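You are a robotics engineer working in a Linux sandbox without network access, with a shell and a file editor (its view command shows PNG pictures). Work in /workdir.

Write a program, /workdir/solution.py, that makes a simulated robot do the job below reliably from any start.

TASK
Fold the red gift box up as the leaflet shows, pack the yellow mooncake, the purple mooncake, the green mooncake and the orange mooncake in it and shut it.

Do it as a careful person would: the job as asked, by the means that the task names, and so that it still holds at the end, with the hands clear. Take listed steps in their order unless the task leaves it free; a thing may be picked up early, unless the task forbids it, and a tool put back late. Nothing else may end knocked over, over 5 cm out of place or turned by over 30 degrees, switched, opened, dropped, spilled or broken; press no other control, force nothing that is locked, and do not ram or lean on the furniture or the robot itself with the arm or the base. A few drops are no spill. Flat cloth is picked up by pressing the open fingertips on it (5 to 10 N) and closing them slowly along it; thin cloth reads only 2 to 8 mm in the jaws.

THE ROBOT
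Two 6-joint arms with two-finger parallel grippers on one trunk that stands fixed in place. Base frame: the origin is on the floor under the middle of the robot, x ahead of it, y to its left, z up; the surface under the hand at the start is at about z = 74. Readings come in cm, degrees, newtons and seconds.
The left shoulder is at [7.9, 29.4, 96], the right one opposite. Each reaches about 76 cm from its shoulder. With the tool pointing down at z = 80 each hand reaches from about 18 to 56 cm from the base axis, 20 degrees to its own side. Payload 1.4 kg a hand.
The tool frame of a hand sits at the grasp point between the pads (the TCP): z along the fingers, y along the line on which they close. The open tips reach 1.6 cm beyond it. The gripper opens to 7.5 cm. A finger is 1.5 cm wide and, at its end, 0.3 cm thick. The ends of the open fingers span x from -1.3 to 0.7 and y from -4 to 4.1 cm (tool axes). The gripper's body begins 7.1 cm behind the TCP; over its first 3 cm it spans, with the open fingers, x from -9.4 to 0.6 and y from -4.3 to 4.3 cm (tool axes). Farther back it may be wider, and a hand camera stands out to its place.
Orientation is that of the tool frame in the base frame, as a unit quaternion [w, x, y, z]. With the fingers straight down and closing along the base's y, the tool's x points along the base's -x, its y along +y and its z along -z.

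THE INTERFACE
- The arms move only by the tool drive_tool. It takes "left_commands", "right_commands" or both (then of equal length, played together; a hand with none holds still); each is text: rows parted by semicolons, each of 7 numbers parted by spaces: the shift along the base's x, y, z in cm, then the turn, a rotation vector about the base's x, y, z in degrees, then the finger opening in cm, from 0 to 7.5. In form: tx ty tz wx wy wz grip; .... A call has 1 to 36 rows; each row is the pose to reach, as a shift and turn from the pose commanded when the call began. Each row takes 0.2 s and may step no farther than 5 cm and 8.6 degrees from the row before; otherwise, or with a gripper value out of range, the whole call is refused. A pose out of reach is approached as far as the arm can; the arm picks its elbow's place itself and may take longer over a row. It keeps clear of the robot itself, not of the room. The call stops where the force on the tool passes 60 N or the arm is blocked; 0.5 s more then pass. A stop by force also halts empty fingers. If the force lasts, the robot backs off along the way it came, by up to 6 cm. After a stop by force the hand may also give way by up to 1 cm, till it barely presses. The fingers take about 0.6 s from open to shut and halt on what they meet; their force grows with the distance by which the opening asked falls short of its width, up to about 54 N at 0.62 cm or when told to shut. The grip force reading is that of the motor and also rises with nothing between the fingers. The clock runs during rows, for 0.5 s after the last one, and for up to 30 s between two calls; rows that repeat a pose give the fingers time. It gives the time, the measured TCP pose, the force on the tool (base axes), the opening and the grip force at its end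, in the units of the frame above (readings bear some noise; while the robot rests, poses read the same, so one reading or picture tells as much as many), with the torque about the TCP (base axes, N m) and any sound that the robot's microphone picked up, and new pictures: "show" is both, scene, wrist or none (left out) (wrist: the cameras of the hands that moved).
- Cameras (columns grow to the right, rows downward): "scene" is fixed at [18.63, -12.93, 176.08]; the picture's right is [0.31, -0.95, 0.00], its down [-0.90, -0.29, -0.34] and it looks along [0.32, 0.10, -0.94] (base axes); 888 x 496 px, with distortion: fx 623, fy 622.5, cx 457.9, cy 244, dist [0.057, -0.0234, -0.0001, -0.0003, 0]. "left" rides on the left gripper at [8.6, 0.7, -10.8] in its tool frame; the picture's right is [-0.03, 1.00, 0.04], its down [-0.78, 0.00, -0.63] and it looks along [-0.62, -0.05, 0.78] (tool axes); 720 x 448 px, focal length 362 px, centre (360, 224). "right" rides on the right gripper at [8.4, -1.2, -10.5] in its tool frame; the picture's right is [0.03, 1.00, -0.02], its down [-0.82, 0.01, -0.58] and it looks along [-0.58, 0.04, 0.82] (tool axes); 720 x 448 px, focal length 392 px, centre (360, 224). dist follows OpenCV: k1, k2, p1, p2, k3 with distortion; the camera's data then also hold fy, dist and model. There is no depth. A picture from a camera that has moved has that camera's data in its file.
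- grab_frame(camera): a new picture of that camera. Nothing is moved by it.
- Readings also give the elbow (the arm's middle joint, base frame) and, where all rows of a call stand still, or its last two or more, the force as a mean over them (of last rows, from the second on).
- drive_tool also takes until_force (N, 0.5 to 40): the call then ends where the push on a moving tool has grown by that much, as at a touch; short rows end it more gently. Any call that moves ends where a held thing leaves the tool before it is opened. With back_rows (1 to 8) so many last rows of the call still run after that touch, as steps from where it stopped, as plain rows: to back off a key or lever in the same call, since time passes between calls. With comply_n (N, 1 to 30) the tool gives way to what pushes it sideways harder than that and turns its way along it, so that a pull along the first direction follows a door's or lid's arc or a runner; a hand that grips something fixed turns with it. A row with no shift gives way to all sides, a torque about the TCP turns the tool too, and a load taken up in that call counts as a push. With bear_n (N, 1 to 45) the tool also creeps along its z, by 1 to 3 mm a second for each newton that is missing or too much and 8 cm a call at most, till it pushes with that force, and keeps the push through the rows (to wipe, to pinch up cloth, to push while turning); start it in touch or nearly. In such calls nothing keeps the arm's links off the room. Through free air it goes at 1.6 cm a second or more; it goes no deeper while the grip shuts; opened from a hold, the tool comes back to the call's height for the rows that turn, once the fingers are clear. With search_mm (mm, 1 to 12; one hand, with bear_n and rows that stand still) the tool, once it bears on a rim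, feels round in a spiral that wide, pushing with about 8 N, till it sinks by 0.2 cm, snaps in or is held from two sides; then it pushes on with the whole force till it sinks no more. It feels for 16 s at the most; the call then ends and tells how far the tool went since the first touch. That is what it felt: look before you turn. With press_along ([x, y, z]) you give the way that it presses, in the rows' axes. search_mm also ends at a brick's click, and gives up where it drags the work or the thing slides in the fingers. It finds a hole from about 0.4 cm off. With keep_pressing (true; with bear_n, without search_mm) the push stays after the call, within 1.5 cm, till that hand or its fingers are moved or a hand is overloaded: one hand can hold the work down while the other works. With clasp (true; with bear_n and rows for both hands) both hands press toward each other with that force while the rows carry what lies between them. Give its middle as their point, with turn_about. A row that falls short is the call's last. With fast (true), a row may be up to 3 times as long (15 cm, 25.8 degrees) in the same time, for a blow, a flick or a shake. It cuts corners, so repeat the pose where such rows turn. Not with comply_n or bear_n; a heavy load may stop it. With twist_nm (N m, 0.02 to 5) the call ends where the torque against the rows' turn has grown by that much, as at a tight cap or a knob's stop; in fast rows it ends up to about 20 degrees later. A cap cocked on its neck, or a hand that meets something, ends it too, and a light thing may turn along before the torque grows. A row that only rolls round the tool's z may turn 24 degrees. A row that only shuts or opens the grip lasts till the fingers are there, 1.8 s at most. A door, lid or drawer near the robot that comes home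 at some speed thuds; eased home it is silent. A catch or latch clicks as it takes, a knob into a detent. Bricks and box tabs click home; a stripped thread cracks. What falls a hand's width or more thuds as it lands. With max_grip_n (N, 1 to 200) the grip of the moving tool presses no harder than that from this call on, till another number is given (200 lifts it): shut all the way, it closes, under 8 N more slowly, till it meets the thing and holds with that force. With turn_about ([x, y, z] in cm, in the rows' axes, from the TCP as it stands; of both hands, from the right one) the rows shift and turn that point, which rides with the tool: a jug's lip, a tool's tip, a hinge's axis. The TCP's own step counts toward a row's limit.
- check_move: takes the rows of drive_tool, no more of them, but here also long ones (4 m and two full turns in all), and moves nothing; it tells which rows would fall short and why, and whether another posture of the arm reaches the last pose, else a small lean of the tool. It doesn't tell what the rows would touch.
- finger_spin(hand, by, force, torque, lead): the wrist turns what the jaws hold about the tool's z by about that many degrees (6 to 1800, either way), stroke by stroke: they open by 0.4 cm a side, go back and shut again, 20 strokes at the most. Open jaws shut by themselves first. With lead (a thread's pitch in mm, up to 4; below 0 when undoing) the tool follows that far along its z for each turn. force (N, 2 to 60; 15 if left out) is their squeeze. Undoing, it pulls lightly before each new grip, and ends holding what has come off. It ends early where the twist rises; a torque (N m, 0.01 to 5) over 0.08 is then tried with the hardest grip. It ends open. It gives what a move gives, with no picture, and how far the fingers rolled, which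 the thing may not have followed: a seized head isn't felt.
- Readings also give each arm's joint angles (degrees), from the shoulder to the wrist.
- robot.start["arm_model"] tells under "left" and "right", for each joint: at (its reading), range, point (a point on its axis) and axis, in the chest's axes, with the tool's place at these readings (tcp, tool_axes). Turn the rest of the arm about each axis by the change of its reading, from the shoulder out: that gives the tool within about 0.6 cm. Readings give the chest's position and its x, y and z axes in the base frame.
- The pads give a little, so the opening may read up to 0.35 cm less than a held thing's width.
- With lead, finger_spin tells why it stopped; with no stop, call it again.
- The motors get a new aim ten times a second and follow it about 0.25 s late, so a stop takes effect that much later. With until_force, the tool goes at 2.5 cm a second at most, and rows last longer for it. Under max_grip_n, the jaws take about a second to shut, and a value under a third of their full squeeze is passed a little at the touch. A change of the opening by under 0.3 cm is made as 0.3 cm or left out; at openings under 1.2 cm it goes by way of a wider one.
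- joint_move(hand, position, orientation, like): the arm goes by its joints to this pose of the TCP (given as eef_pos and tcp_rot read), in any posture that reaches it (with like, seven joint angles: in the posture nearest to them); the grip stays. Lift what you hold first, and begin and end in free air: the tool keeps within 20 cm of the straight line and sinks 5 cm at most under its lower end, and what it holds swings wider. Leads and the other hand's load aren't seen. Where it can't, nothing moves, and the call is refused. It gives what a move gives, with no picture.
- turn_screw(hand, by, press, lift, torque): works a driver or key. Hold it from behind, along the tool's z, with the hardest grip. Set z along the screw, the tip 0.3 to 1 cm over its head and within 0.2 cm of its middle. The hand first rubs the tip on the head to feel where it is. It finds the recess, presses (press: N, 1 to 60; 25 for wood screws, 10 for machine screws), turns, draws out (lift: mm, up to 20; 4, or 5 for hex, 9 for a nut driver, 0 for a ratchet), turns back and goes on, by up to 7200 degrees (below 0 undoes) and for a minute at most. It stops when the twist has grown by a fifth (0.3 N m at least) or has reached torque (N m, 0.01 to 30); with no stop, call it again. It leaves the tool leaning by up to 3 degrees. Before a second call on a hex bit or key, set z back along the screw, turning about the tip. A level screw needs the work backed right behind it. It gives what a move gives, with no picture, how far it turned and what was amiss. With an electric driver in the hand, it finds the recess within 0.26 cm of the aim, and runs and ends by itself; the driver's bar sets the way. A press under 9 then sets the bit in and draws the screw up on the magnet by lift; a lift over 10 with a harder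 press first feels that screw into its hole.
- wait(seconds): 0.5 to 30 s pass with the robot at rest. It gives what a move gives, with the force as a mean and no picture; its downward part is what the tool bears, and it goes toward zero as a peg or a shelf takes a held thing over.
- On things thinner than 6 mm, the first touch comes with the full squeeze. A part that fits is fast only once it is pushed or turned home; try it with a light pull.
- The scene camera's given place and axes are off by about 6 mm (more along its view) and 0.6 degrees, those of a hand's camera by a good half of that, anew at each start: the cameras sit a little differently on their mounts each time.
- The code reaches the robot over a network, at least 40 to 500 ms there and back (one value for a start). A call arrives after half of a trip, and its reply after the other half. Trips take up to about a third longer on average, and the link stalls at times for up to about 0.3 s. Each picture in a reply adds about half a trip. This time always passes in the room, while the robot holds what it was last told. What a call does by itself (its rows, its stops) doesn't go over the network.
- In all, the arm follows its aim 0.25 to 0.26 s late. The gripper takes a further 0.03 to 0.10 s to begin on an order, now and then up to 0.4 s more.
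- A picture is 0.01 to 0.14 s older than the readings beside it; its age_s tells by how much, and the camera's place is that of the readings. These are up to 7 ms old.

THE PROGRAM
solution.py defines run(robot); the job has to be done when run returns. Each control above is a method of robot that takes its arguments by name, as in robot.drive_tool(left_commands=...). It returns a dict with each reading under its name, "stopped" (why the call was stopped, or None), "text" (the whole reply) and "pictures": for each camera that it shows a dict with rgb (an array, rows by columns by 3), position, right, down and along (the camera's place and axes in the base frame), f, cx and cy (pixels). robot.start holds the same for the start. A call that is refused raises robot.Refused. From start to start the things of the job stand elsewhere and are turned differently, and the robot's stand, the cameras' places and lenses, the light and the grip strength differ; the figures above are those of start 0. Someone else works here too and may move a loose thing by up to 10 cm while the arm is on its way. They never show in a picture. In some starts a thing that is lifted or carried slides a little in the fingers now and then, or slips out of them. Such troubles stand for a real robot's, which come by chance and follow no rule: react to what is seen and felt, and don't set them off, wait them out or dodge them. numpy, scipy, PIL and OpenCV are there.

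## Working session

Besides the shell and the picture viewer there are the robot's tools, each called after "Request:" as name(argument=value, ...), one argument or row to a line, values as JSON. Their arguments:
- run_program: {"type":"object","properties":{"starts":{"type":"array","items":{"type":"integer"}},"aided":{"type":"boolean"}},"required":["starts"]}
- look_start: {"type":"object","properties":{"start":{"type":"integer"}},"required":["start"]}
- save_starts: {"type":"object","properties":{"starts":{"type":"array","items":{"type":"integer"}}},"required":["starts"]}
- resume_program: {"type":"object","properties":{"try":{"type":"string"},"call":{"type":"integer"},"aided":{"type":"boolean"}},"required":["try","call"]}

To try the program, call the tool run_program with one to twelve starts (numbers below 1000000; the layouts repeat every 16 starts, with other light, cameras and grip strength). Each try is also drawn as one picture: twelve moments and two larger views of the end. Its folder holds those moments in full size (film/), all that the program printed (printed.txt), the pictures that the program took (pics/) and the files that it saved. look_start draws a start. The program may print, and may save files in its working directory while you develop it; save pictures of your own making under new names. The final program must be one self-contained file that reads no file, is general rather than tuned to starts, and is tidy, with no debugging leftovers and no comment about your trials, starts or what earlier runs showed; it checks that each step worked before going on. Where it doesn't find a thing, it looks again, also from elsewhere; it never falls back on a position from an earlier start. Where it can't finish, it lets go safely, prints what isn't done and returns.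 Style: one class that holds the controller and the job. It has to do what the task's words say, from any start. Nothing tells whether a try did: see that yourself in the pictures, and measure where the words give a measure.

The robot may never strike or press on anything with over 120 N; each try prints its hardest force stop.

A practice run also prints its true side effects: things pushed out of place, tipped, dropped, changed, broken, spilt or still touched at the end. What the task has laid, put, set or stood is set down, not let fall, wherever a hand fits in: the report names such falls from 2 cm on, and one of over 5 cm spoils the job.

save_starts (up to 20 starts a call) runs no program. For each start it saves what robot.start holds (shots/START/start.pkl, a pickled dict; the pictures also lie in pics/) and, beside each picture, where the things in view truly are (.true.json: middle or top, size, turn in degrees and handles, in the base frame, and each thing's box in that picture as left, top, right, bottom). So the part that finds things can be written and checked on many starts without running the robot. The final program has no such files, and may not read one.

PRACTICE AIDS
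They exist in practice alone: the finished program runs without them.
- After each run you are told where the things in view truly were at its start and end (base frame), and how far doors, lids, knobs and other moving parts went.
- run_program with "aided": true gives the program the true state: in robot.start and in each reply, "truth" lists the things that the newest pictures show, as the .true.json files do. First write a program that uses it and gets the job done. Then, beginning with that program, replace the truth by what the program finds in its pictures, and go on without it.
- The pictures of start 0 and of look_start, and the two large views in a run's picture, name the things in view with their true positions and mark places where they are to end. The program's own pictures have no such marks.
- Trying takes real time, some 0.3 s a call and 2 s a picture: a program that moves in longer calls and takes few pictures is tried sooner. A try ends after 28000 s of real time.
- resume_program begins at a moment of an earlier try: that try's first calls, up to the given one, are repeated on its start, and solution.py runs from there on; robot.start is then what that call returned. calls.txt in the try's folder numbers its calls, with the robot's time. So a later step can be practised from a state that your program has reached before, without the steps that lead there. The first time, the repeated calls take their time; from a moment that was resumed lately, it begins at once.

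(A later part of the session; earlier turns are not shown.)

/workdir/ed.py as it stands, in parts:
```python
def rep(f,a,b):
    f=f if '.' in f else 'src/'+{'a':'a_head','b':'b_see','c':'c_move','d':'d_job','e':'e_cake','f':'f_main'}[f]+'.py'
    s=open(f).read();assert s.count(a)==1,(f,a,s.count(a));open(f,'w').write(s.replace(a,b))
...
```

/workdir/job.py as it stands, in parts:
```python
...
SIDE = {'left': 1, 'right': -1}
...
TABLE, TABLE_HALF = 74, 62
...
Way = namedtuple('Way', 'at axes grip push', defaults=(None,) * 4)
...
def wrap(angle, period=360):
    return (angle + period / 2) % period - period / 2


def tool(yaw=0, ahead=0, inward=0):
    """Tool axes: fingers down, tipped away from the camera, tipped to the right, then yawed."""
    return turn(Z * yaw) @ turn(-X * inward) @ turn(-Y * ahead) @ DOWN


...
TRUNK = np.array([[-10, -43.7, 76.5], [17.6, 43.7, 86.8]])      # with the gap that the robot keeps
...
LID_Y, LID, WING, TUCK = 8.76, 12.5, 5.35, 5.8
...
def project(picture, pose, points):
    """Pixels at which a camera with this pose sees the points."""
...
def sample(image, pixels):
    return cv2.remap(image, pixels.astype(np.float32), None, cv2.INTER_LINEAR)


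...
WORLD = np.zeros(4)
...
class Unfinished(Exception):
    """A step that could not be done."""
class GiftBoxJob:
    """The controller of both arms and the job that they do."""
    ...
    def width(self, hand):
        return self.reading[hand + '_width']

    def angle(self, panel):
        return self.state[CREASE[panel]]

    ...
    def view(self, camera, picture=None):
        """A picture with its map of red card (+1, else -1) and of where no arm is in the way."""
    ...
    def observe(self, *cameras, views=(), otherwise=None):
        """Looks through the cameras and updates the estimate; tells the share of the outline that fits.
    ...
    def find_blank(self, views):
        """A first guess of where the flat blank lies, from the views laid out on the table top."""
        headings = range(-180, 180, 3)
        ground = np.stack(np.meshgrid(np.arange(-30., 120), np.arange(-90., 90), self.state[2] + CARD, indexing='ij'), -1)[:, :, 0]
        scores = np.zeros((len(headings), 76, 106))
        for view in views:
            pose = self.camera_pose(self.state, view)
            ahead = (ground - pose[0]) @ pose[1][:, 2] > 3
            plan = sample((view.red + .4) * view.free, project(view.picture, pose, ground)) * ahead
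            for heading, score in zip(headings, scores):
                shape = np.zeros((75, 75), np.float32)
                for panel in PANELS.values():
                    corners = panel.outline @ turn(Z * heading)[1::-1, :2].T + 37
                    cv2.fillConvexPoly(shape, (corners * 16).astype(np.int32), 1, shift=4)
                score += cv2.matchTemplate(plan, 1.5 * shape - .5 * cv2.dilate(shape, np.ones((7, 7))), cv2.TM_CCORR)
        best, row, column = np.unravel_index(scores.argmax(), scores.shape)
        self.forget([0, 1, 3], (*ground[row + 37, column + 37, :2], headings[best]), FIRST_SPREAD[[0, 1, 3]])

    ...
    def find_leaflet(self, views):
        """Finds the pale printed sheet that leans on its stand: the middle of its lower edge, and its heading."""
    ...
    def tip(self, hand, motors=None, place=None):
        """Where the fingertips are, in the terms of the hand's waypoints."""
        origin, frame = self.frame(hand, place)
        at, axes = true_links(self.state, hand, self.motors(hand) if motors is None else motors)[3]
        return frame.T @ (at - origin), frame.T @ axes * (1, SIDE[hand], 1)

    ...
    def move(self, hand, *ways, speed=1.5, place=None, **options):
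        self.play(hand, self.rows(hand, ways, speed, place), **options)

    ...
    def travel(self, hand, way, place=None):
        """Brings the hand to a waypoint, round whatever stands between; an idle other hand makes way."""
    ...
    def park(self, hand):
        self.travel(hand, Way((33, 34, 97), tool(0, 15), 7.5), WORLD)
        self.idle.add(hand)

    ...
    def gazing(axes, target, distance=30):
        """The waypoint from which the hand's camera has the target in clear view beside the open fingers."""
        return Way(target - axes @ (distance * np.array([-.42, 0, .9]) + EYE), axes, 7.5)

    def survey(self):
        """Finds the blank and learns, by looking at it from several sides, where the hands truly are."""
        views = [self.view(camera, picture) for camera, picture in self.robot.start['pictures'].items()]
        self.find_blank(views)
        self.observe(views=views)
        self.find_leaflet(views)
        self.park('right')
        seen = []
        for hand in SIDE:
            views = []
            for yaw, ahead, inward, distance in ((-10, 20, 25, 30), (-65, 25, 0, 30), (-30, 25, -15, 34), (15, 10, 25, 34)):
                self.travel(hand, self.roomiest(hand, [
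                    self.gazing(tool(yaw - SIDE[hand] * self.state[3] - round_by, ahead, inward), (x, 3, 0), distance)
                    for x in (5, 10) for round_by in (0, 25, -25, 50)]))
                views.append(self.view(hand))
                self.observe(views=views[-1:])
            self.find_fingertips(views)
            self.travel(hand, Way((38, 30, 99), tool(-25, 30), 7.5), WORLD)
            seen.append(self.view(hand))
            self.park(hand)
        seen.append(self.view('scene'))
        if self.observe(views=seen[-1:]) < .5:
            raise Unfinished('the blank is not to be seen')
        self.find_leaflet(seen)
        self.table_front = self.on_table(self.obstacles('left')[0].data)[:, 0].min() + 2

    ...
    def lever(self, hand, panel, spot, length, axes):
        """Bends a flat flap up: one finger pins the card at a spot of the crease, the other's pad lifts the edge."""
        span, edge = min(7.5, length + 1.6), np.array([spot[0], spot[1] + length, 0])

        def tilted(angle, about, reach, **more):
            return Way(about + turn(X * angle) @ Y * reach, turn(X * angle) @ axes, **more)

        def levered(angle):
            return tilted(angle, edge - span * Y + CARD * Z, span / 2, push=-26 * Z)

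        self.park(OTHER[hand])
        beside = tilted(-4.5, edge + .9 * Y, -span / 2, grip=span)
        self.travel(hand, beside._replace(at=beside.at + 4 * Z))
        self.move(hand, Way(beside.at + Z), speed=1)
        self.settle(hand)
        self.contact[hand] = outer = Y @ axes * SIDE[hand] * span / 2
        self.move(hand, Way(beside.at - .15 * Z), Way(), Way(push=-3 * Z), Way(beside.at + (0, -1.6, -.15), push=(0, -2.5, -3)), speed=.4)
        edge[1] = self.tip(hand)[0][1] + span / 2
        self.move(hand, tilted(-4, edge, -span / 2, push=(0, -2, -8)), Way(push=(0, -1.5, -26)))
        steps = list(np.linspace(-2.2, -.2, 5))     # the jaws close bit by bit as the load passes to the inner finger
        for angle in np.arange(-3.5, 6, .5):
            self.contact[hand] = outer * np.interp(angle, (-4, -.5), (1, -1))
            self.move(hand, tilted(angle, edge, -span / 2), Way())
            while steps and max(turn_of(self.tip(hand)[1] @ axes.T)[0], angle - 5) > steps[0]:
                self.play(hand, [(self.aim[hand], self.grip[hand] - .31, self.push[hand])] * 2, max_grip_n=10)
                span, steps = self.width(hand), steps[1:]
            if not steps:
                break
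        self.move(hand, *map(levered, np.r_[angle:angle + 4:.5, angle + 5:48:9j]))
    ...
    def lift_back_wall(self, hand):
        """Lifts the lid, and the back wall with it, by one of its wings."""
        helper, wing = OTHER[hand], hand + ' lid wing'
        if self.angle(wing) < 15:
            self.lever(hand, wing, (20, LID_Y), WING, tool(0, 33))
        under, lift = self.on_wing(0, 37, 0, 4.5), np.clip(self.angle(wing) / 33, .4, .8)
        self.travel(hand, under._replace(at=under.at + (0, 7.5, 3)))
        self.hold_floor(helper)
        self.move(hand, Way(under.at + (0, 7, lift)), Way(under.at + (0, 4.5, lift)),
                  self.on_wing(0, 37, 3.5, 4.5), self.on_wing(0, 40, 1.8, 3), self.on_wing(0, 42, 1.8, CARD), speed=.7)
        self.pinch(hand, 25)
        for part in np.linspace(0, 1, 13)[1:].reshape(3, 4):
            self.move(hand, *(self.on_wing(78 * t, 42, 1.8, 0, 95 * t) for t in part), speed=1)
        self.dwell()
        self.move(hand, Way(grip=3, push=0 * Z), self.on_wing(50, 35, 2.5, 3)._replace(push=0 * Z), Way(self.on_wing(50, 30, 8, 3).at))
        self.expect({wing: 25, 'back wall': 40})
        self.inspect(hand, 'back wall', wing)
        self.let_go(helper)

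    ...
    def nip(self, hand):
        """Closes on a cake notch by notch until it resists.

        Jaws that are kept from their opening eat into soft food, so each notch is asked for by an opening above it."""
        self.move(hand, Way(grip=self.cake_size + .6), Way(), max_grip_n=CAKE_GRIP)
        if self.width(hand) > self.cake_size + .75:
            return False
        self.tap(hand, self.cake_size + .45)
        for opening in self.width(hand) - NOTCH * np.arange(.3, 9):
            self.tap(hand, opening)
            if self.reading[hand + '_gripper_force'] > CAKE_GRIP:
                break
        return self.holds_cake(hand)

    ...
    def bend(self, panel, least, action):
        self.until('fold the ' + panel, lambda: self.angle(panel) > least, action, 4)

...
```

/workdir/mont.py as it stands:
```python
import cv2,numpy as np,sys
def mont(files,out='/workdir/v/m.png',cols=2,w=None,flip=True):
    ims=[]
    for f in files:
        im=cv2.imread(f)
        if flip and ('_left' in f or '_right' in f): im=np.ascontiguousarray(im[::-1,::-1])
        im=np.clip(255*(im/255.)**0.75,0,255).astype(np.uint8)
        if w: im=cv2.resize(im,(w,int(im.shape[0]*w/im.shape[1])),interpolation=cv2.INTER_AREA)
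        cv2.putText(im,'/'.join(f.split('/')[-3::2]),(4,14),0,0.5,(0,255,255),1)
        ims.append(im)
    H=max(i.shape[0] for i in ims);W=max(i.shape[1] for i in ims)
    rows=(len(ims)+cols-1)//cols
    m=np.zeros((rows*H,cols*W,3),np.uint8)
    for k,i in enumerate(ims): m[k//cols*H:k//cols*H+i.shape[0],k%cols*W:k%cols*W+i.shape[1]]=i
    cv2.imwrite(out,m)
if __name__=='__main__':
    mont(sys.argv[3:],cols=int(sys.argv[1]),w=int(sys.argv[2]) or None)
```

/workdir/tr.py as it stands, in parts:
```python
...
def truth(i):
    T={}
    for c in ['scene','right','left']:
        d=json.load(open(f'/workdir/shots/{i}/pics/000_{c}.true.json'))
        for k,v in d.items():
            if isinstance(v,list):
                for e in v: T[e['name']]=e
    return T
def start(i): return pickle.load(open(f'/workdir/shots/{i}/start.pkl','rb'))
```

```bash
cd /workdir && for r in runs/15[89]_*; do echo -n "$r:"; grep -A0 "TAPS" $r/log.txt | awk '{printf " %s%s",$4,(NF>4?"":"x")}'; echo; done | cut -c10-190; python3 mont.py 3 620 runs/159_start232/pics/000_{scene,left,right}.png
```

```text
start200: 5.34 x 5.15 x 5.20
start201: 5.51 x 5.51 x 5.51 x 5.51 x 5.51 x 5.50 x 5.50
start205: 5.39 x 5.40 x 5.39 x 5.40 x 5.40 x 5.41 x 5.41
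start206: 5.85 x 5.86 x 5.86 x 5.86 x 5.86 x 5.86 x 5.86 x 5.86
start208: 5.31 x 5.30 x 5.31 x 5.30 x 5.31 x 5.31 x 5.31
start211: 5.60 x 5.63 x 5.61 x 5.60 x 5.59 x 5.58 x 5.57
start212: 5.33 x 5.33 x 5.33 x 5.31 x 5.33 x 5.33 x 5.31 x 5.32
start215: 5.95 x 5.98 x 5.89 x 5.87 x 5.89 x 5.88 x 5.88 x 5.88 x 5.87
start216: 5.31 x 5.20 x 5.25 x 5.29 x 5.31 x 5.31 x 5.31
start221: 5.37 x 5.37 x 5.37 x 5.37 x 5.37 x 5.37 x 5.37
start200: 5.35 x 5.24 x 5.35
start201: 5.50 x 5.51 x 5.50 x 5.51 x 5.51 x 5.50
start208: 5.28 x 5.28 x 5.28 x 5.28 x 5.28
start209: 5.44x x 5.44x x 5.45x x 5.46x x 5.46x x 5.45x x 5.44x x 5.45x x 5.45x x 5.44x x 5.44x x 5.44x x 5.44x x 5.44 x 5.44
start216: 5.34 x 5.22 x 5.27
start225: 5.46x x 5.45x x 5.44x x 5.44 x 5.44 x 5.44
start232:
start80: 5.31 x 5.32 x 5.31
```

View /workdir/v/m.png

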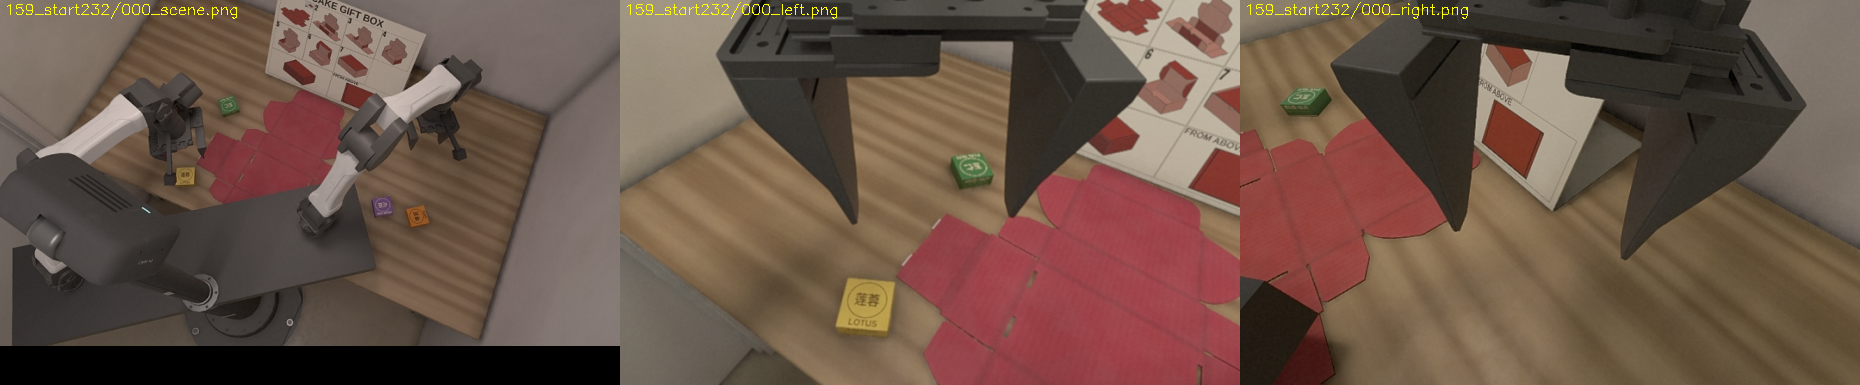

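```bash
cd /workdir && sed -n 1,135p src/b_see.py
```

```text
View = namedtuple('View', 'camera picture motors red shade free')
Square = namedtuple('Square', 'score place size hue')


class Unfinished(Exception):
    """A step that could not be done."""


class GiftBoxJob:
    """The controller of both arms and the job that they do."""

    def __init__(self, robot):
        self.robot = robot
        self.reading = robot.start
        self.state = np.zeros(len(FIRST_SPREAD))
        self.state[2] = TABLE
        self.doubt = np.diag(FIRST_SPREAD ** 2)
        self.commanded = {hand: self.read_tcp(hand) for hand in SIDE}
        self.aim = {hand: self.motors(hand) for hand in SIDE}
        self.grip = dict.fromkeys(SIDE, 7.5)
        self.push = {hand: np.zeros(3) for hand in SIDE}
        self.contact = {hand: np.zeros(3) for hand in SIDE}     # where the hand bears its downward push
        self.drag = {hand: np.zeros(6) for hand in SIDE}
        self.trim = {hand: np.zeros(6) for hand in SIDE}
        self.adrift = set()
        self.idle = set(SIDE)
        self.holding = set()
        self.red_level = {}
        self.red_hue = {}
        self.leaflet = None
        self.table_front = None
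        self.cake_size = 5.5
        self.sizes_seen = []
        self.cakes = {}
        self.cleared = set()
        self.packed = set()
        self.carried = {}
        self.first = 'left'
        self.clicks = 0
        self.locked = set()
        self.lid_home = False

    # ------------------------------------------------------------------------ readings

    def take(self, reading):
        self.reading = reading
        self.clicks += (reading.get('heard') or '').count('click')

    def read_tcp(self, hand):
        w, x, y, z = self.reading[hand + '_tcp_rot']
        return np.array(self.reading[hand + '_eef_pos']), Rotation.from_quat([x, y, z, w]).as_matrix()

    def motors(self, hand):
        q, k = self.reading[hand + '_joint angles'], SIDE[hand]
        return np.array([-k * q[0], q[1], q[3] - 90, q[4] - 90, k * (q[5] - 90), k * q[6]])

    def width(self, hand):
        return self.reading[hand + '_width']

    def angle(self, panel):
        return self.state[CREASE[panel]]

    def body(self, hand, motors=None, grip=None):
        """The arm as spheres, the fingers first."""
        motors = self.motors(hand) if motors is None else motors
        finger = FINGER + (0, (self.width(hand) if grip is None or hand in self.carried else grip) / 2, 0, 0)
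        load = [(x, y, -.6 * x - .5, 1.3) for x in (-1.8, 1.8) for y in (-1.9, 1.9) if hand in self.carried]
        gripper = np.vstack([finger, finger * (1, -1, 1, 1), PALM * (1, SIDE[hand], 1, 1), *load])
        parts = zip((gripper, WRIST, LOWER_LINK, UPPER_LINK), true_links(self.state, hand, motors)[::-1])
        return np.vstack([np.c_[part[:, :3] @ axes.T + at, part[:, 3]] for part, (at, axes) in parts])

    # ------------------------------------------------------------------------ seeing

    def camera_pose(self, state, view):
        picture = view.picture
        at = np.array(picture['position'], float)
        axes = np.array([picture['right'], picture['down'], picture['along']], float).T
        if view.camera in SIDE:
            read, read_axes = links(view.camera, view.motors)[3]
            tip, tip_axes = true_links(state, view.camera, view.motors)[3]
            fix = tip_axes @ read_axes.T
            at, axes = tip + fix @ (at - read), fix @ axes
        error = state[MOUNT[view.camera]] + state[JITTER[view.camera]]
        return at + axes @ error[:3], axes @ turn(error[3:])

    def view(self, camera, picture=None):
        """A picture with its map of red card (+1, else -1) and of where no arm is in the way."""
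        picture = picture or self.robot.grab_frame(camera=camera)['pictures'][camera]
        red = redness(picture['rgb'])
        if camera not in self.red_level and (red > .33).mean() > (.005 if camera == 'scene' else .04):
            self.red_level[camera] = np.median(red[red > .33])
            self.red_hue[camera] = self.tint(camera, picture['rgb'][red > .33])[0]
        red = np.clip((red - self.red_level.get(camera, .43) + .1) / .06, -1, 1).astype(np.float32)
        shade = np.log(cv2.GaussianBlur(picture['rgb'][..., 0].astype(np.float32), (0, 0), .9) + 20)
        view = View(camera, picture, self.motors(camera) if camera in SIDE else None, red, shade, np.ones_like(red))
        pose = self.camera_pose(self.state, view)
        arms = np.vstack([self.body(hand) for hand in SIDE if hand != camera])
        for spheres, share in ((self.cake_spheres(), .01), (arms, 0)):
            depths = (spheres[:, :3] - pose[0]) @ pose[1][:, 2]
            for pixel, depth, radius in zip(project(picture, pose, spheres[:, :3]), depths, spheres[:, 3]):
                if depth > radius + 1:
                    cv2.circle(view.free, pixel.astype(int).tolist(), int(picture['f'] * (radius + .8) / depth), share, -1)
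        if camera in SIDE:
            tip, axes = true_links(self.state, camera, view.motors)[3]
            finger = np.array([[.8, -.2, .3], [.8, .6, .3], [-1, -.2, .3], [-9, -.2, -5.6], [.8, -.2, -9],
                               [.8, 2.9, -6], [.8, 2.9, -9], [-9, 2.9, -6]]) + Y * self.width(camera) / 2
            palm = np.array([[x, y, z] for x in (-9, .8) for y in (-4.8, 4.8) for z in (-6.7, -14)])
            for part in (finger, finger * (1, -1, 1), palm):
                hull = cv2.convexHull(project(picture, pose, part @ axes.T + tip).astype(np.int32))
                cv2.fillConvexPoly(view.free, hull, 0)
        return view

    def tint(self, camera, colours):
        """The hue of some pixels, counted from that of the red card, and their saturation."""
        colour = np.median(colours.reshape(-1, 3), 0).astype(np.float32)
        hue, saturation, _ = cv2.cvtColor(colour[None, None], cv2.COLOR_RGB2HSV)[0, 0]
        return (hue - self.red_hue.get(camera, 0)) % 360, saturation

    def cakes_but(self, name):
        return [place for other, place in self.cakes.items() if other != name]

    def cake_spheres(self, but=None):
        spots = [(*(cake[:3] + turn(Z * cake[3]) @ (x, y, 1.2)), 1.3) for cake in self.cakes_but(but)
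                 for x in (-1.9, 0, 1.9) for y in (-1.9, 0, 1.9)]
        return np.array(spots).reshape(-1, 4)

    def outline(self, view, pose, frames):
        """Rim points in view: panel, place, pixel, outward normal, and whether red ends there or just changes its shade."""
        turns, shifts = frames
        eye = np.einsum('pji,pj->pi', turns, pose[0] - shifts)
        panel = RIM[:, 0].astype(int)
        facing = np.sign(eye[panel, 2:] - CARD / 2)
        points = np.einsum('pij,pj->pi', turns[panel], np.c_[RIM[:, 1:3], (1 + facing) * CARD / 2]) + shifts[panel]
        outward = np.einsum('pij,pj->pi', turns[panel, :, :2], RIM[:, 3:5])
        through = -facing * turns[panel, :, 2]
```

Request:
save_starts(
  starts=[232],
)

```text
shots/232: start.pkl, pics/000_scene.true.json, pics/000_right.true.json, pics/000_left.true.json
```

```bash
cd /workdir && grep -n "def redness" -A6 src/a_head.py | cut -c1-170; cat tr.py | cut -c1-200 | head; cat > t58.py <<'EOF'
from job import *
import tr,sys
np.set_printoptions(suppress=True,linewidth=220,precision=2)
class R: pass
r=R();r.start=tr.start(int(sys.argv[1]));s=GiftBoxJob(r)
V=[s.view(c,p) for c,p in r.start['pictures'].items()];print(s.red_level)
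s.find_blank(V);print(s.state[:4])
cv2.imwrite('v/m.png',np.hstack([cv2.resize(((v.red*v.free+1)*127).astype(np.uint8),(620,380)) for v in V]))
EOF
python3 t58.py 232; ls shots | tr '\n' ' '
```

```text
303:def redness(rgb):
304-    smooth = cv2.GaussianBlur(rgb.astype(np.float32), (0, 0), .6)
305-    return (smooth[..., 0] - smooth[..., 1]) / (smooth[..., 0] + smooth[..., 1] + 12)
306-
307-
308-WORLD = np.zeros(4)
309-SIDE_WALL = ('outer wall', 'wall top', 'inner wall')
import json,pickle,numpy as np
def truth(i):
    T={}
    for c in ['scene','right','left']:
        d=json.load(open(f'/workdir/shots/{i}/pics/000_{c}.true.json'))
        for k,v in d.items():
            if isinstance(v,list):
                for e in v: T[e['name']]=e
    return T
def start(i): return pickle.load(open(f'/workdir/shots/{i}/start.pkl','rb'))
{'scene': np.float32(0.4546805), 'right': np.float32(0.43802825), 'left': np.float32(0.46340913)}
[ 32. -34.  74.  93.]
0 1 10 11 12 13 14 15 16 17 18 19 2 20 21 22 23 232 3 4 5 6 7 8 9 
```

View /workdir/v/m.png

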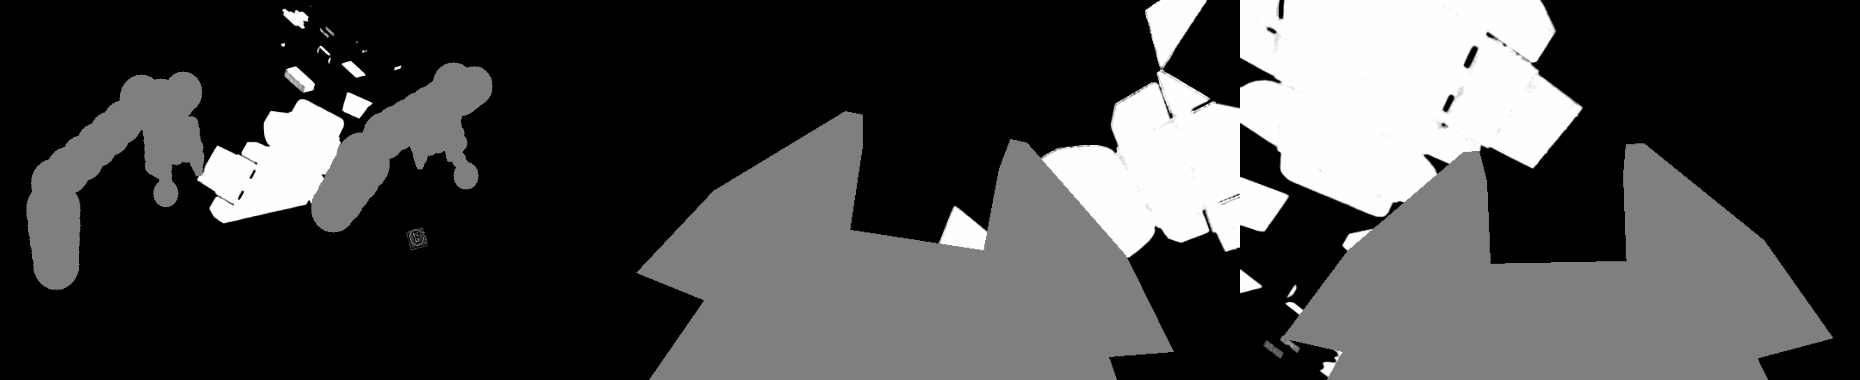

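```bash
cd /workdir && grep -h "^ *0 OBS" runs/1[345]*/log.txt | awk '{print $4}' | sort -n | tr '\n' ' '; echo; grep -n "^TRUNK\|^SURE\|^FIRST_SPREAD\|^TABLE" -A1 src/a_head.py | cut -c1-170; grep -n "def find_leaflet" -A42 src/b_see.py | cut -c1-170; grep -n "def search" -A18 src/b_see.py | cut -c1-170; sed -n 300,322p src/b_see.py
```

```text
0.17 0.79 0.79 0.82 0.83 0.84 0.84 0.85 0.85 0.86 0.90 0.90 0.90 0.90 0.91 0.92 0.92 0.93 0.93 0.93 0.93 0.93 0.93 0.94 0.94 0.94 0.94 0.95 0.95 0.95 0.95 0.95 0.95 0.95 0.95 0.95 0.95 0.95 0.95 0.95 0.95 0.95 0.95 0.95 0.95 0.96 0.96 0.96 0.96 0.96 0.96 0.96 0.96 0.96 0.96 0.97 0.97 0.97 0.97 0.97 0.97 0.97 0.97 0.97 0.97 0.97 
21:TABLE, TABLE_HALF = 74, 62
22-CAKE_HEIGHT = 2.4
--
92:TRUNK = np.array([[-10, -43.7, 76.5], [17.6, 43.7, 86.8]])      # with the gap that the robot keeps
93-
--
253:FIRST_SPREAD = np.array([3, 3, 1.5, 5] + [.1] * 16 + ARM_SPREAD * 2 + MOUNT_SPREAD * 2
254-                        + [.7, .7, 1.2, .7, .7, .7] + JITTER_SPREAD * 3 + [.01])
--
312:SURE = .5       # the share of the expected outline that has to be found
313-LOOSE = 6       # a crease angle in more doubt than this is searched for over its whole range
381:    def find_leaflet(self, views):
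382-        """Finds the pale printed sheet that leans on its stand: the middle of its lower edge, and its heading."""
383-        x, y, off = np.mgrid[10:110:2., -80:81:2., -35:36:3.5].reshape(3, -1, 21, 1)
384-        poses = np.array([x, y, 0 * x + self.state[2], bearing(x, y) + off])
385-        rim = np.array([(side, up, 0, out) for side in np.linspace(-.9, .9, 8) for up, out in ((0, -1), (1, 1))]
386-                       + [(side, up, side, 0) for up in np.linspace(.08, .9, 7) for side in (-1, 1)])
387-        spots = rim[:, :2] - .05 * rim[:, 2:], rim[:, :2] + .05 * rim[:, 2:], np.mgrid[-.75:1:.5, .15:1:.25].reshape(2, -1).T
388-        score = 0
389-        for view in views:
390-            pose = self.camera_pose(self.state, view)
391-            inner, outer, face = (project(view.picture, pose, on_leaflet(poses, part)).reshape(len(x), -1, 2) for part in spots)
392-            pale = np.log(cv2.medianBlur(view.picture['rgb'], 5).min(2).astype(np.float32) + 10)
393-            ink = np.minimum(cv2.morphologyEx(pale, cv2.MORPH_GRADIENT, np.ones((21, 21))), .7)
394-            step = np.clip(sample(pale, inner) - sample(pale, outer), -.1, .3)
395-            for gain in ((step - .1) * sample(view.free, inner) * sample(view.free, outer),
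396-                         .3 * (sample(ink, face) - .5) * sample(view.free, face)):
397-                score = score + gain.reshape(len(x), 21, -1).sum(2)
398-        self.leaflet = poses.reshape(4, -1)[:, score.argmax()]
399-
400-    def squares(self, view, middle, span, step, sizes, headings):
401-        """Square tops in the colour of a cake around a point, the clearest first."""
402-        pose, found = self.camera_pose(self.state, view), []
403-        image = np.log(view.picture['rgb'].astype(np.float32) + 15)
404-        grid = np.moveaxis(np.mgrid[-span:span:step, -span:span:step], 0, -1)
405-        length, margin = 2 * int(2.2 / step) + 1, max(1.5, .17 / step)
406-        for heading in headings:
407-            points = middle + grid @ turn(Z * heading)[:, :2].T
408-            pixels = project(view.picture, pose, points + CAKE_HEIGHT * Z)
409-            top = sample(image, pixels)
410-            shown = (sample(view.free, pixels) > 0) & ((points - pose[0]) @ pose[1][:, 2] > 5)
411-            shown = cv2.blur(shown.astype(np.float32), (int(6 / step),) * 2) > .85
412-            bands = cv2.blur(top, (length, 1)), cv2.blur(top, (1, length))
413-            for size in sizes:
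414-                inner, outer = (np.array([np.roll(band, k * round(size / 2 / step + out), axis)
415-                                          for axis, band in enumerate(bands) for k in (1, -1)]) for out in (-margin, margin))
416-                edges = np.minimum(np.linalg.norm(inner - outer, axis=-1), 1)
417-                blotches = np.linalg.norm(inner - inner.mean(0), axis=-1).mean(0)
418-                score = (1.6 * edges.min(0) + .4 * edges.mean(0) - 2 * blotches) * shown
419-                for i, j in np.argwhere((score > .28) & (score == cv2.dilate(score, np.ones((length, length))))):
420-                    hue, saturation = self.tint(view.camera, np.exp(inner[:, i, j]) - 15)
421-                    stands_out = (inner - outer)[:, i, j, 0].min() > .03
422-                    if saturation > .15 if hue > CAKE_HUES['green'][0] else saturation > .45 and stands_out:
423-                        found.append(Square(score[i, j], np.r_[points[i, j], heading], size, hue))
248:    def search(self, views, guess):
249-        """A rough estimate of a box that has been shifted: the one near a guess whose silhouette fits best."""
250-        chance, spread, best = np.random.default_rng(0), np.zeros(len(guess)), [guess]
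251-        spread[[0, 1, 3, CREASE['lid']]] = 6, 6, 20, 30 * bool(self.packed)
252-        for scale in (1, .6, .4, .25, .15, .1):
253-            trials = [state + scale * spread * chance.normal(size=len(guess)) for state in best for _ in range(300 // len(best))]
254-            best = sorted(best + trials, key=lambda state: self.mismatch(views, state))[:6]
255-        return best[0]
256-
257-    def agreement(self, views, state):
258-        """How well the views bear the estimate out: a score, and the share of the outline that is found."""
259-        score, found, expected = -self.mismatch(views, state), 0, 0
260-        for view in views:
261-            _, _, pixel, normal, ends = self.outline(view, self.camera_pose(state, view), panel_frames(state))
262-            if len(pixel):
263-                miss, there = self.find_edges(view, pixel, normal, 6)
264-                found += (there * np.exp(-(miss / 3) ** 2))[ends].sum()
265-                expected += ends.sum()
266-                score += 1.5 * (self.find_shading(view, pixel, normal) - .62)[~ends].sum()
        best = settle(self.state)
        if otherwise:
            best = max(best, settle(self.bent(otherwise)), key=lambda result: result[0])
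        for stray in np.vstack([np.eye(4)[[0, 1, 3]] * size for size in (1.5, -1.5, 3.5, -3.5)]):
            if best[1] > .72:
                break
            guess = self.state.copy()
            guess[:4] += stray * np.maximum(spread[:4], (1, 1, 0, 4))
            best = max(best, settle(guess), key=lambda result: result[0])
        if best[1] > SURE:
            before, self.state, self.doubt = self.state, best[2], np.linalg.inv(best[3])
            for i, scatter in best[4].items():
                if scatter > LOOSE:
                    self.forget(i, before[i], max(spread[i], 8))
                elif scatter ** 2 < self.doubt[i, i]:
                    self.forget(i, self.state[i], scatter)
        return best[1]

    def forget(self, part, value, spread):
        part = np.r_[part]
        self.state[part] = value
        self.doubt[part, :] = self.doubt[:, part] = 0
        self.doubt[part, part] = np.square(spread)
```

```bash
cd /workdir && cat > e1.py <<'EOF'
from ed import *
rep('b', """            plan = sample((view.red + .4) * view.free, project(view.picture, pose, ground)) * ahead
""", """            signs = (view.red + .4) * view.free
            if view.camera == 'scene':
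                trunk = project(view.picture, pose, np.array(np.meshgrid(*TRUNK.T)).reshape(3, -1).T)
                cv2.fillConvexPoly(signs, cv2.convexHull(trunk.astype(np.int32)), 0)
            plan = sample(signs, project(view.picture, pose, ground)) * ahead
""")
rep('d', '''    def survey(self):
        """Finds the blank and learns, by looking at it from several sides, where the hands truly are."""
        views = [self.view(camera, picture) for camera, picture in self.robot.start['pictures'].items()]
        self.find_blank(views)
        self.observe(views=views)
        self.find_leaflet(views)
''', '''    def first_look(self):
        """Finds the blank and the leaflet, if need be with further views from elsewhere."""
        views = [self.view(camera, picture) for camera, picture in self.robot.start['pictures'].items()]
        state, doubt = self.state, self.doubt
        for spot in (None, (42, 0, TABLE), (36, 20, TABLE)):
            if spot:
                for hand in SIDE:
                    self.travel(hand, self.gazing(tool(-55, 25), spot, 42), WORLD)
                    views.append(self.view(hand))
                    self.park(hand)
                views.append(self.view('scene'))
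            self.state, self.doubt = state.copy(), doubt.copy()
            self.find_blank(views)
            share = self.observe(views=views[-3:])
            self.find_leaflet(views)
            if share > .6:
                return
        raise Unfinished('the blank is not to be found')

    def survey(self):
        """Finds the blank and learns, by looking at it from several sides, where the hands truly are."""
        self.first_look()
''')
rep('d', "span, edge = min(7.5, length + 1.6), np.array([spot[0], spot[1] + length, 0])",
 "span, edge, notches = 7.5, np.array([spot[0], spot[1] + length, 0]), round((7.5 - length) / .31)\n        lead = 1.25 * (notches - 5)      # spare opening allows for a greater error in the hand's tilt")
rep('d', "beside = tilted(-4.5, edge", "beside = tilted(-4.5 - lead, edge")
rep('d', "self.move(hand, tilted(-4, edge,", "self.move(hand, tilted(-4 - lead, edge,")
rep('d', "steps = list(np.linspace(-2.2, -.2, 5))     #", "steps = list(np.linspace(-2.2 - lead, -.2, notches))    #")
rep('d', "for angle in np.arange(-3.5, 6, .5):", "for angle in np.arange(-3.5 - lead, 6, .5):")
rep('d', """        if self.angle(wing) < 15:
            self.lever(hand, wing, (20, LID_Y), WING, tool(0, 33))
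""", """        self.bend(wing, 12, lambda: self.lever(hand, wing, (20, LID_Y), WING, tool(0, 33)))
""")
rep('e', """        if self.width(hand) > self.cake_size + .75:
            return False
""", """        for rise in (.2, .25, .3, None):     # fingertips that rub on the table keep the jaws open
            if self.width(hand) < self.cake_size + .75:
                break
            if not rise:
                return False
            self.move(hand, Way(self.tip(hand, self.aim[hand])[0] + rise * Z), *[Way()] * 4)
""")
EOF
PYTHONPATH=. python3 e1.py; sh build.sh; grep -n "^FLAP\|FLAP =\|FLAP," src/a_head.py | head -3; cat > t58.py <<'EOF'
import os;os.environ['OMP_NUM_THREADS']='1'
from job import *
import tr,sys
from multiprocessing import Pool
class R: pass
def one(i):
    r=R();r.start=tr.start(i);s=GiftBoxJob(r);b=tr.truth(i)['red gift box']
    s.find_blank([s.view(c,p) for c,p in r.start['pictures'].items()])
    return '%d:%.0f,%.0f,%.0f'%(i,*(s.state[:2]-b['centre'][:2]),wrap(s.state[3]-b['yaw']-90))
print(*Pool(2).map(one,[232]+list(range(24))))
EOF
python3 t58.py; grep -h -A8 "lever . 2[0-9.]*,1[34]\.[0-9],[789]" runs/15[089]*/log.txt | grep OBS | grep -o "[lr]lw=[^ ]*" | tr '\n' ' '
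```

```text
156:EAR_Y, EAR, WALL_TOP, FLAP = 9.5, 6., .7, 13.1
232:-0,0,-2 0:-0,0,-2 1:-0,1,0 2:1,-0,2 3:-0,1,0 4:-0,0,0 5:2,-0,0 6:-1,-0,2 7:1,0,1 8:-0,0,1 9:-1,-1,-1 10:0,0,-1 11:1,-0,1 12:-0,-1,0 13:0,-1,1 14:-2,-1,3 15:1,-0,-1 16:-0,0,-2 17:0,1,0 18:-0,-0,2 19:-1,0,-3 20:-0,-1,0 21:2,-0,0 22:-0,0,-1 23:0,0,4
rlw=30 rlw=22 rlw=17 rlw=29 llw=21 llw=33 rlw=29 llw=28 llw=28 rlw=23 llw=31 llw=32 llw=29 llw=26 rlw=28 rlw=29 llw=28 
```

```bash
cd /workdir && grep -n "def lever" -A38 src/d_job.py | cut -c1-170 | head -42; . ./st.sh; sh go.sh "$S1;$S2;s.clear_hands()"; cat solution.py
```

```text
121:    def lever(self, hand, panel, spot, length, axes):
122-        """Bends a flat flap up: one finger pins the card at a spot of the crease, the other's pad lifts the edge."""
123-        span, edge, notches = 7.5, np.array([spot[0], spot[1] + length, 0]), round((7.5 - length) / .31)
124-        lead = 1.25 * (notches - 5)      # spare opening allows for a greater error in the hand's tilt
125-
126-        def tilted(angle, about, reach, **more):
127-            return Way(about + turn(X * angle) @ Y * reach, turn(X * angle) @ axes, **more)
128-
129:        def levered(angle):
130-            return tilted(angle, edge - span * Y + CARD * Z, span / 2, push=-26 * Z)
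131-
132-        self.park(OTHER[hand])
133-        beside = tilted(-4.5 - lead, edge + .9 * Y, -span / 2, grip=span)
134-        self.travel(hand, beside._replace(at=beside.at + 4 * Z))
135-        self.move(hand, Way(beside.at + Z), speed=1)
136-        self.settle(hand)
137-        self.contact[hand] = outer = Y @ axes * SIDE[hand] * span / 2
138-        self.move(hand, Way(beside.at - .15 * Z), Way(), Way(push=-3 * Z), Way(beside.at + (0, -1.6, -.15), push=(0, -2.5, -3)), speed=.4)
139-        edge[1] = self.tip(hand)[0][1] + span / 2
140-        self.move(hand, tilted(-4 - lead, edge, -span / 2, push=(0, -2, -8)), Way(push=(0, -1.5, -26)))
141-        steps = list(np.linspace(-2.2 - lead, -.2, notches))    # the jaws close bit by bit as the load passes to the inner finger
142-        for angle in np.arange(-3.5 - lead, 6, .5):
143-            self.contact[hand] = outer * np.interp(angle, (-4, -.5), (1, -1))
144-            self.move(hand, tilted(angle, edge, -span / 2), Way())
145-            while steps and max(turn_of(self.tip(hand)[1] @ axes.T)[0], angle - 5) > steps[0]:
146-                self.play(hand, [(self.aim[hand], self.grip[hand] - .31, self.push[hand])] * 2, max_grip_n=10)
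147-                span, steps = self.width(hand), steps[1:]
148-            if not steps:
149-                break
150-        self.move(hand, *map(levered, np.r_[angle:angle + 4:.5, angle + 5:48:9j]))
151-        self.dwell(3)
152-        self.move(hand, *map(levered, np.linspace(48, 24, 5)))
153-        self.move(hand, Way(grip=span, push=-2 * Z), Way(grip=7.5, push=0 * Z))
154-        self.move(hand, Way(self.tip(hand)[0] + (0, 2, 5)), speed=1)
155-        self.expect({panel: 18}, slide=2)
156-        self.inspect(hand, panel)
157-
158-    def inspect(self, hand, *panels, otherwise=None):
159-        """Looks at these panels, from further sides too while their creases stay in doubt."""
160-        spin, shift = self.posed(hand, panels[0], {})
161-        target = spin[:, :2] @ (PANELS[panels[0]].outline.mean(0) * (1, SIDE[hand])) + shift
162-        distance, aheads = 32, (15, 0, 30, 45, 60)
import sys; sys.path.insert(0,'/workdir')
from dev import *
def run(robot): Dev(robot).go("""s.survey();s.make_room();s.fold_end_walls();s.clear_hands()""".split(';'),None)
```

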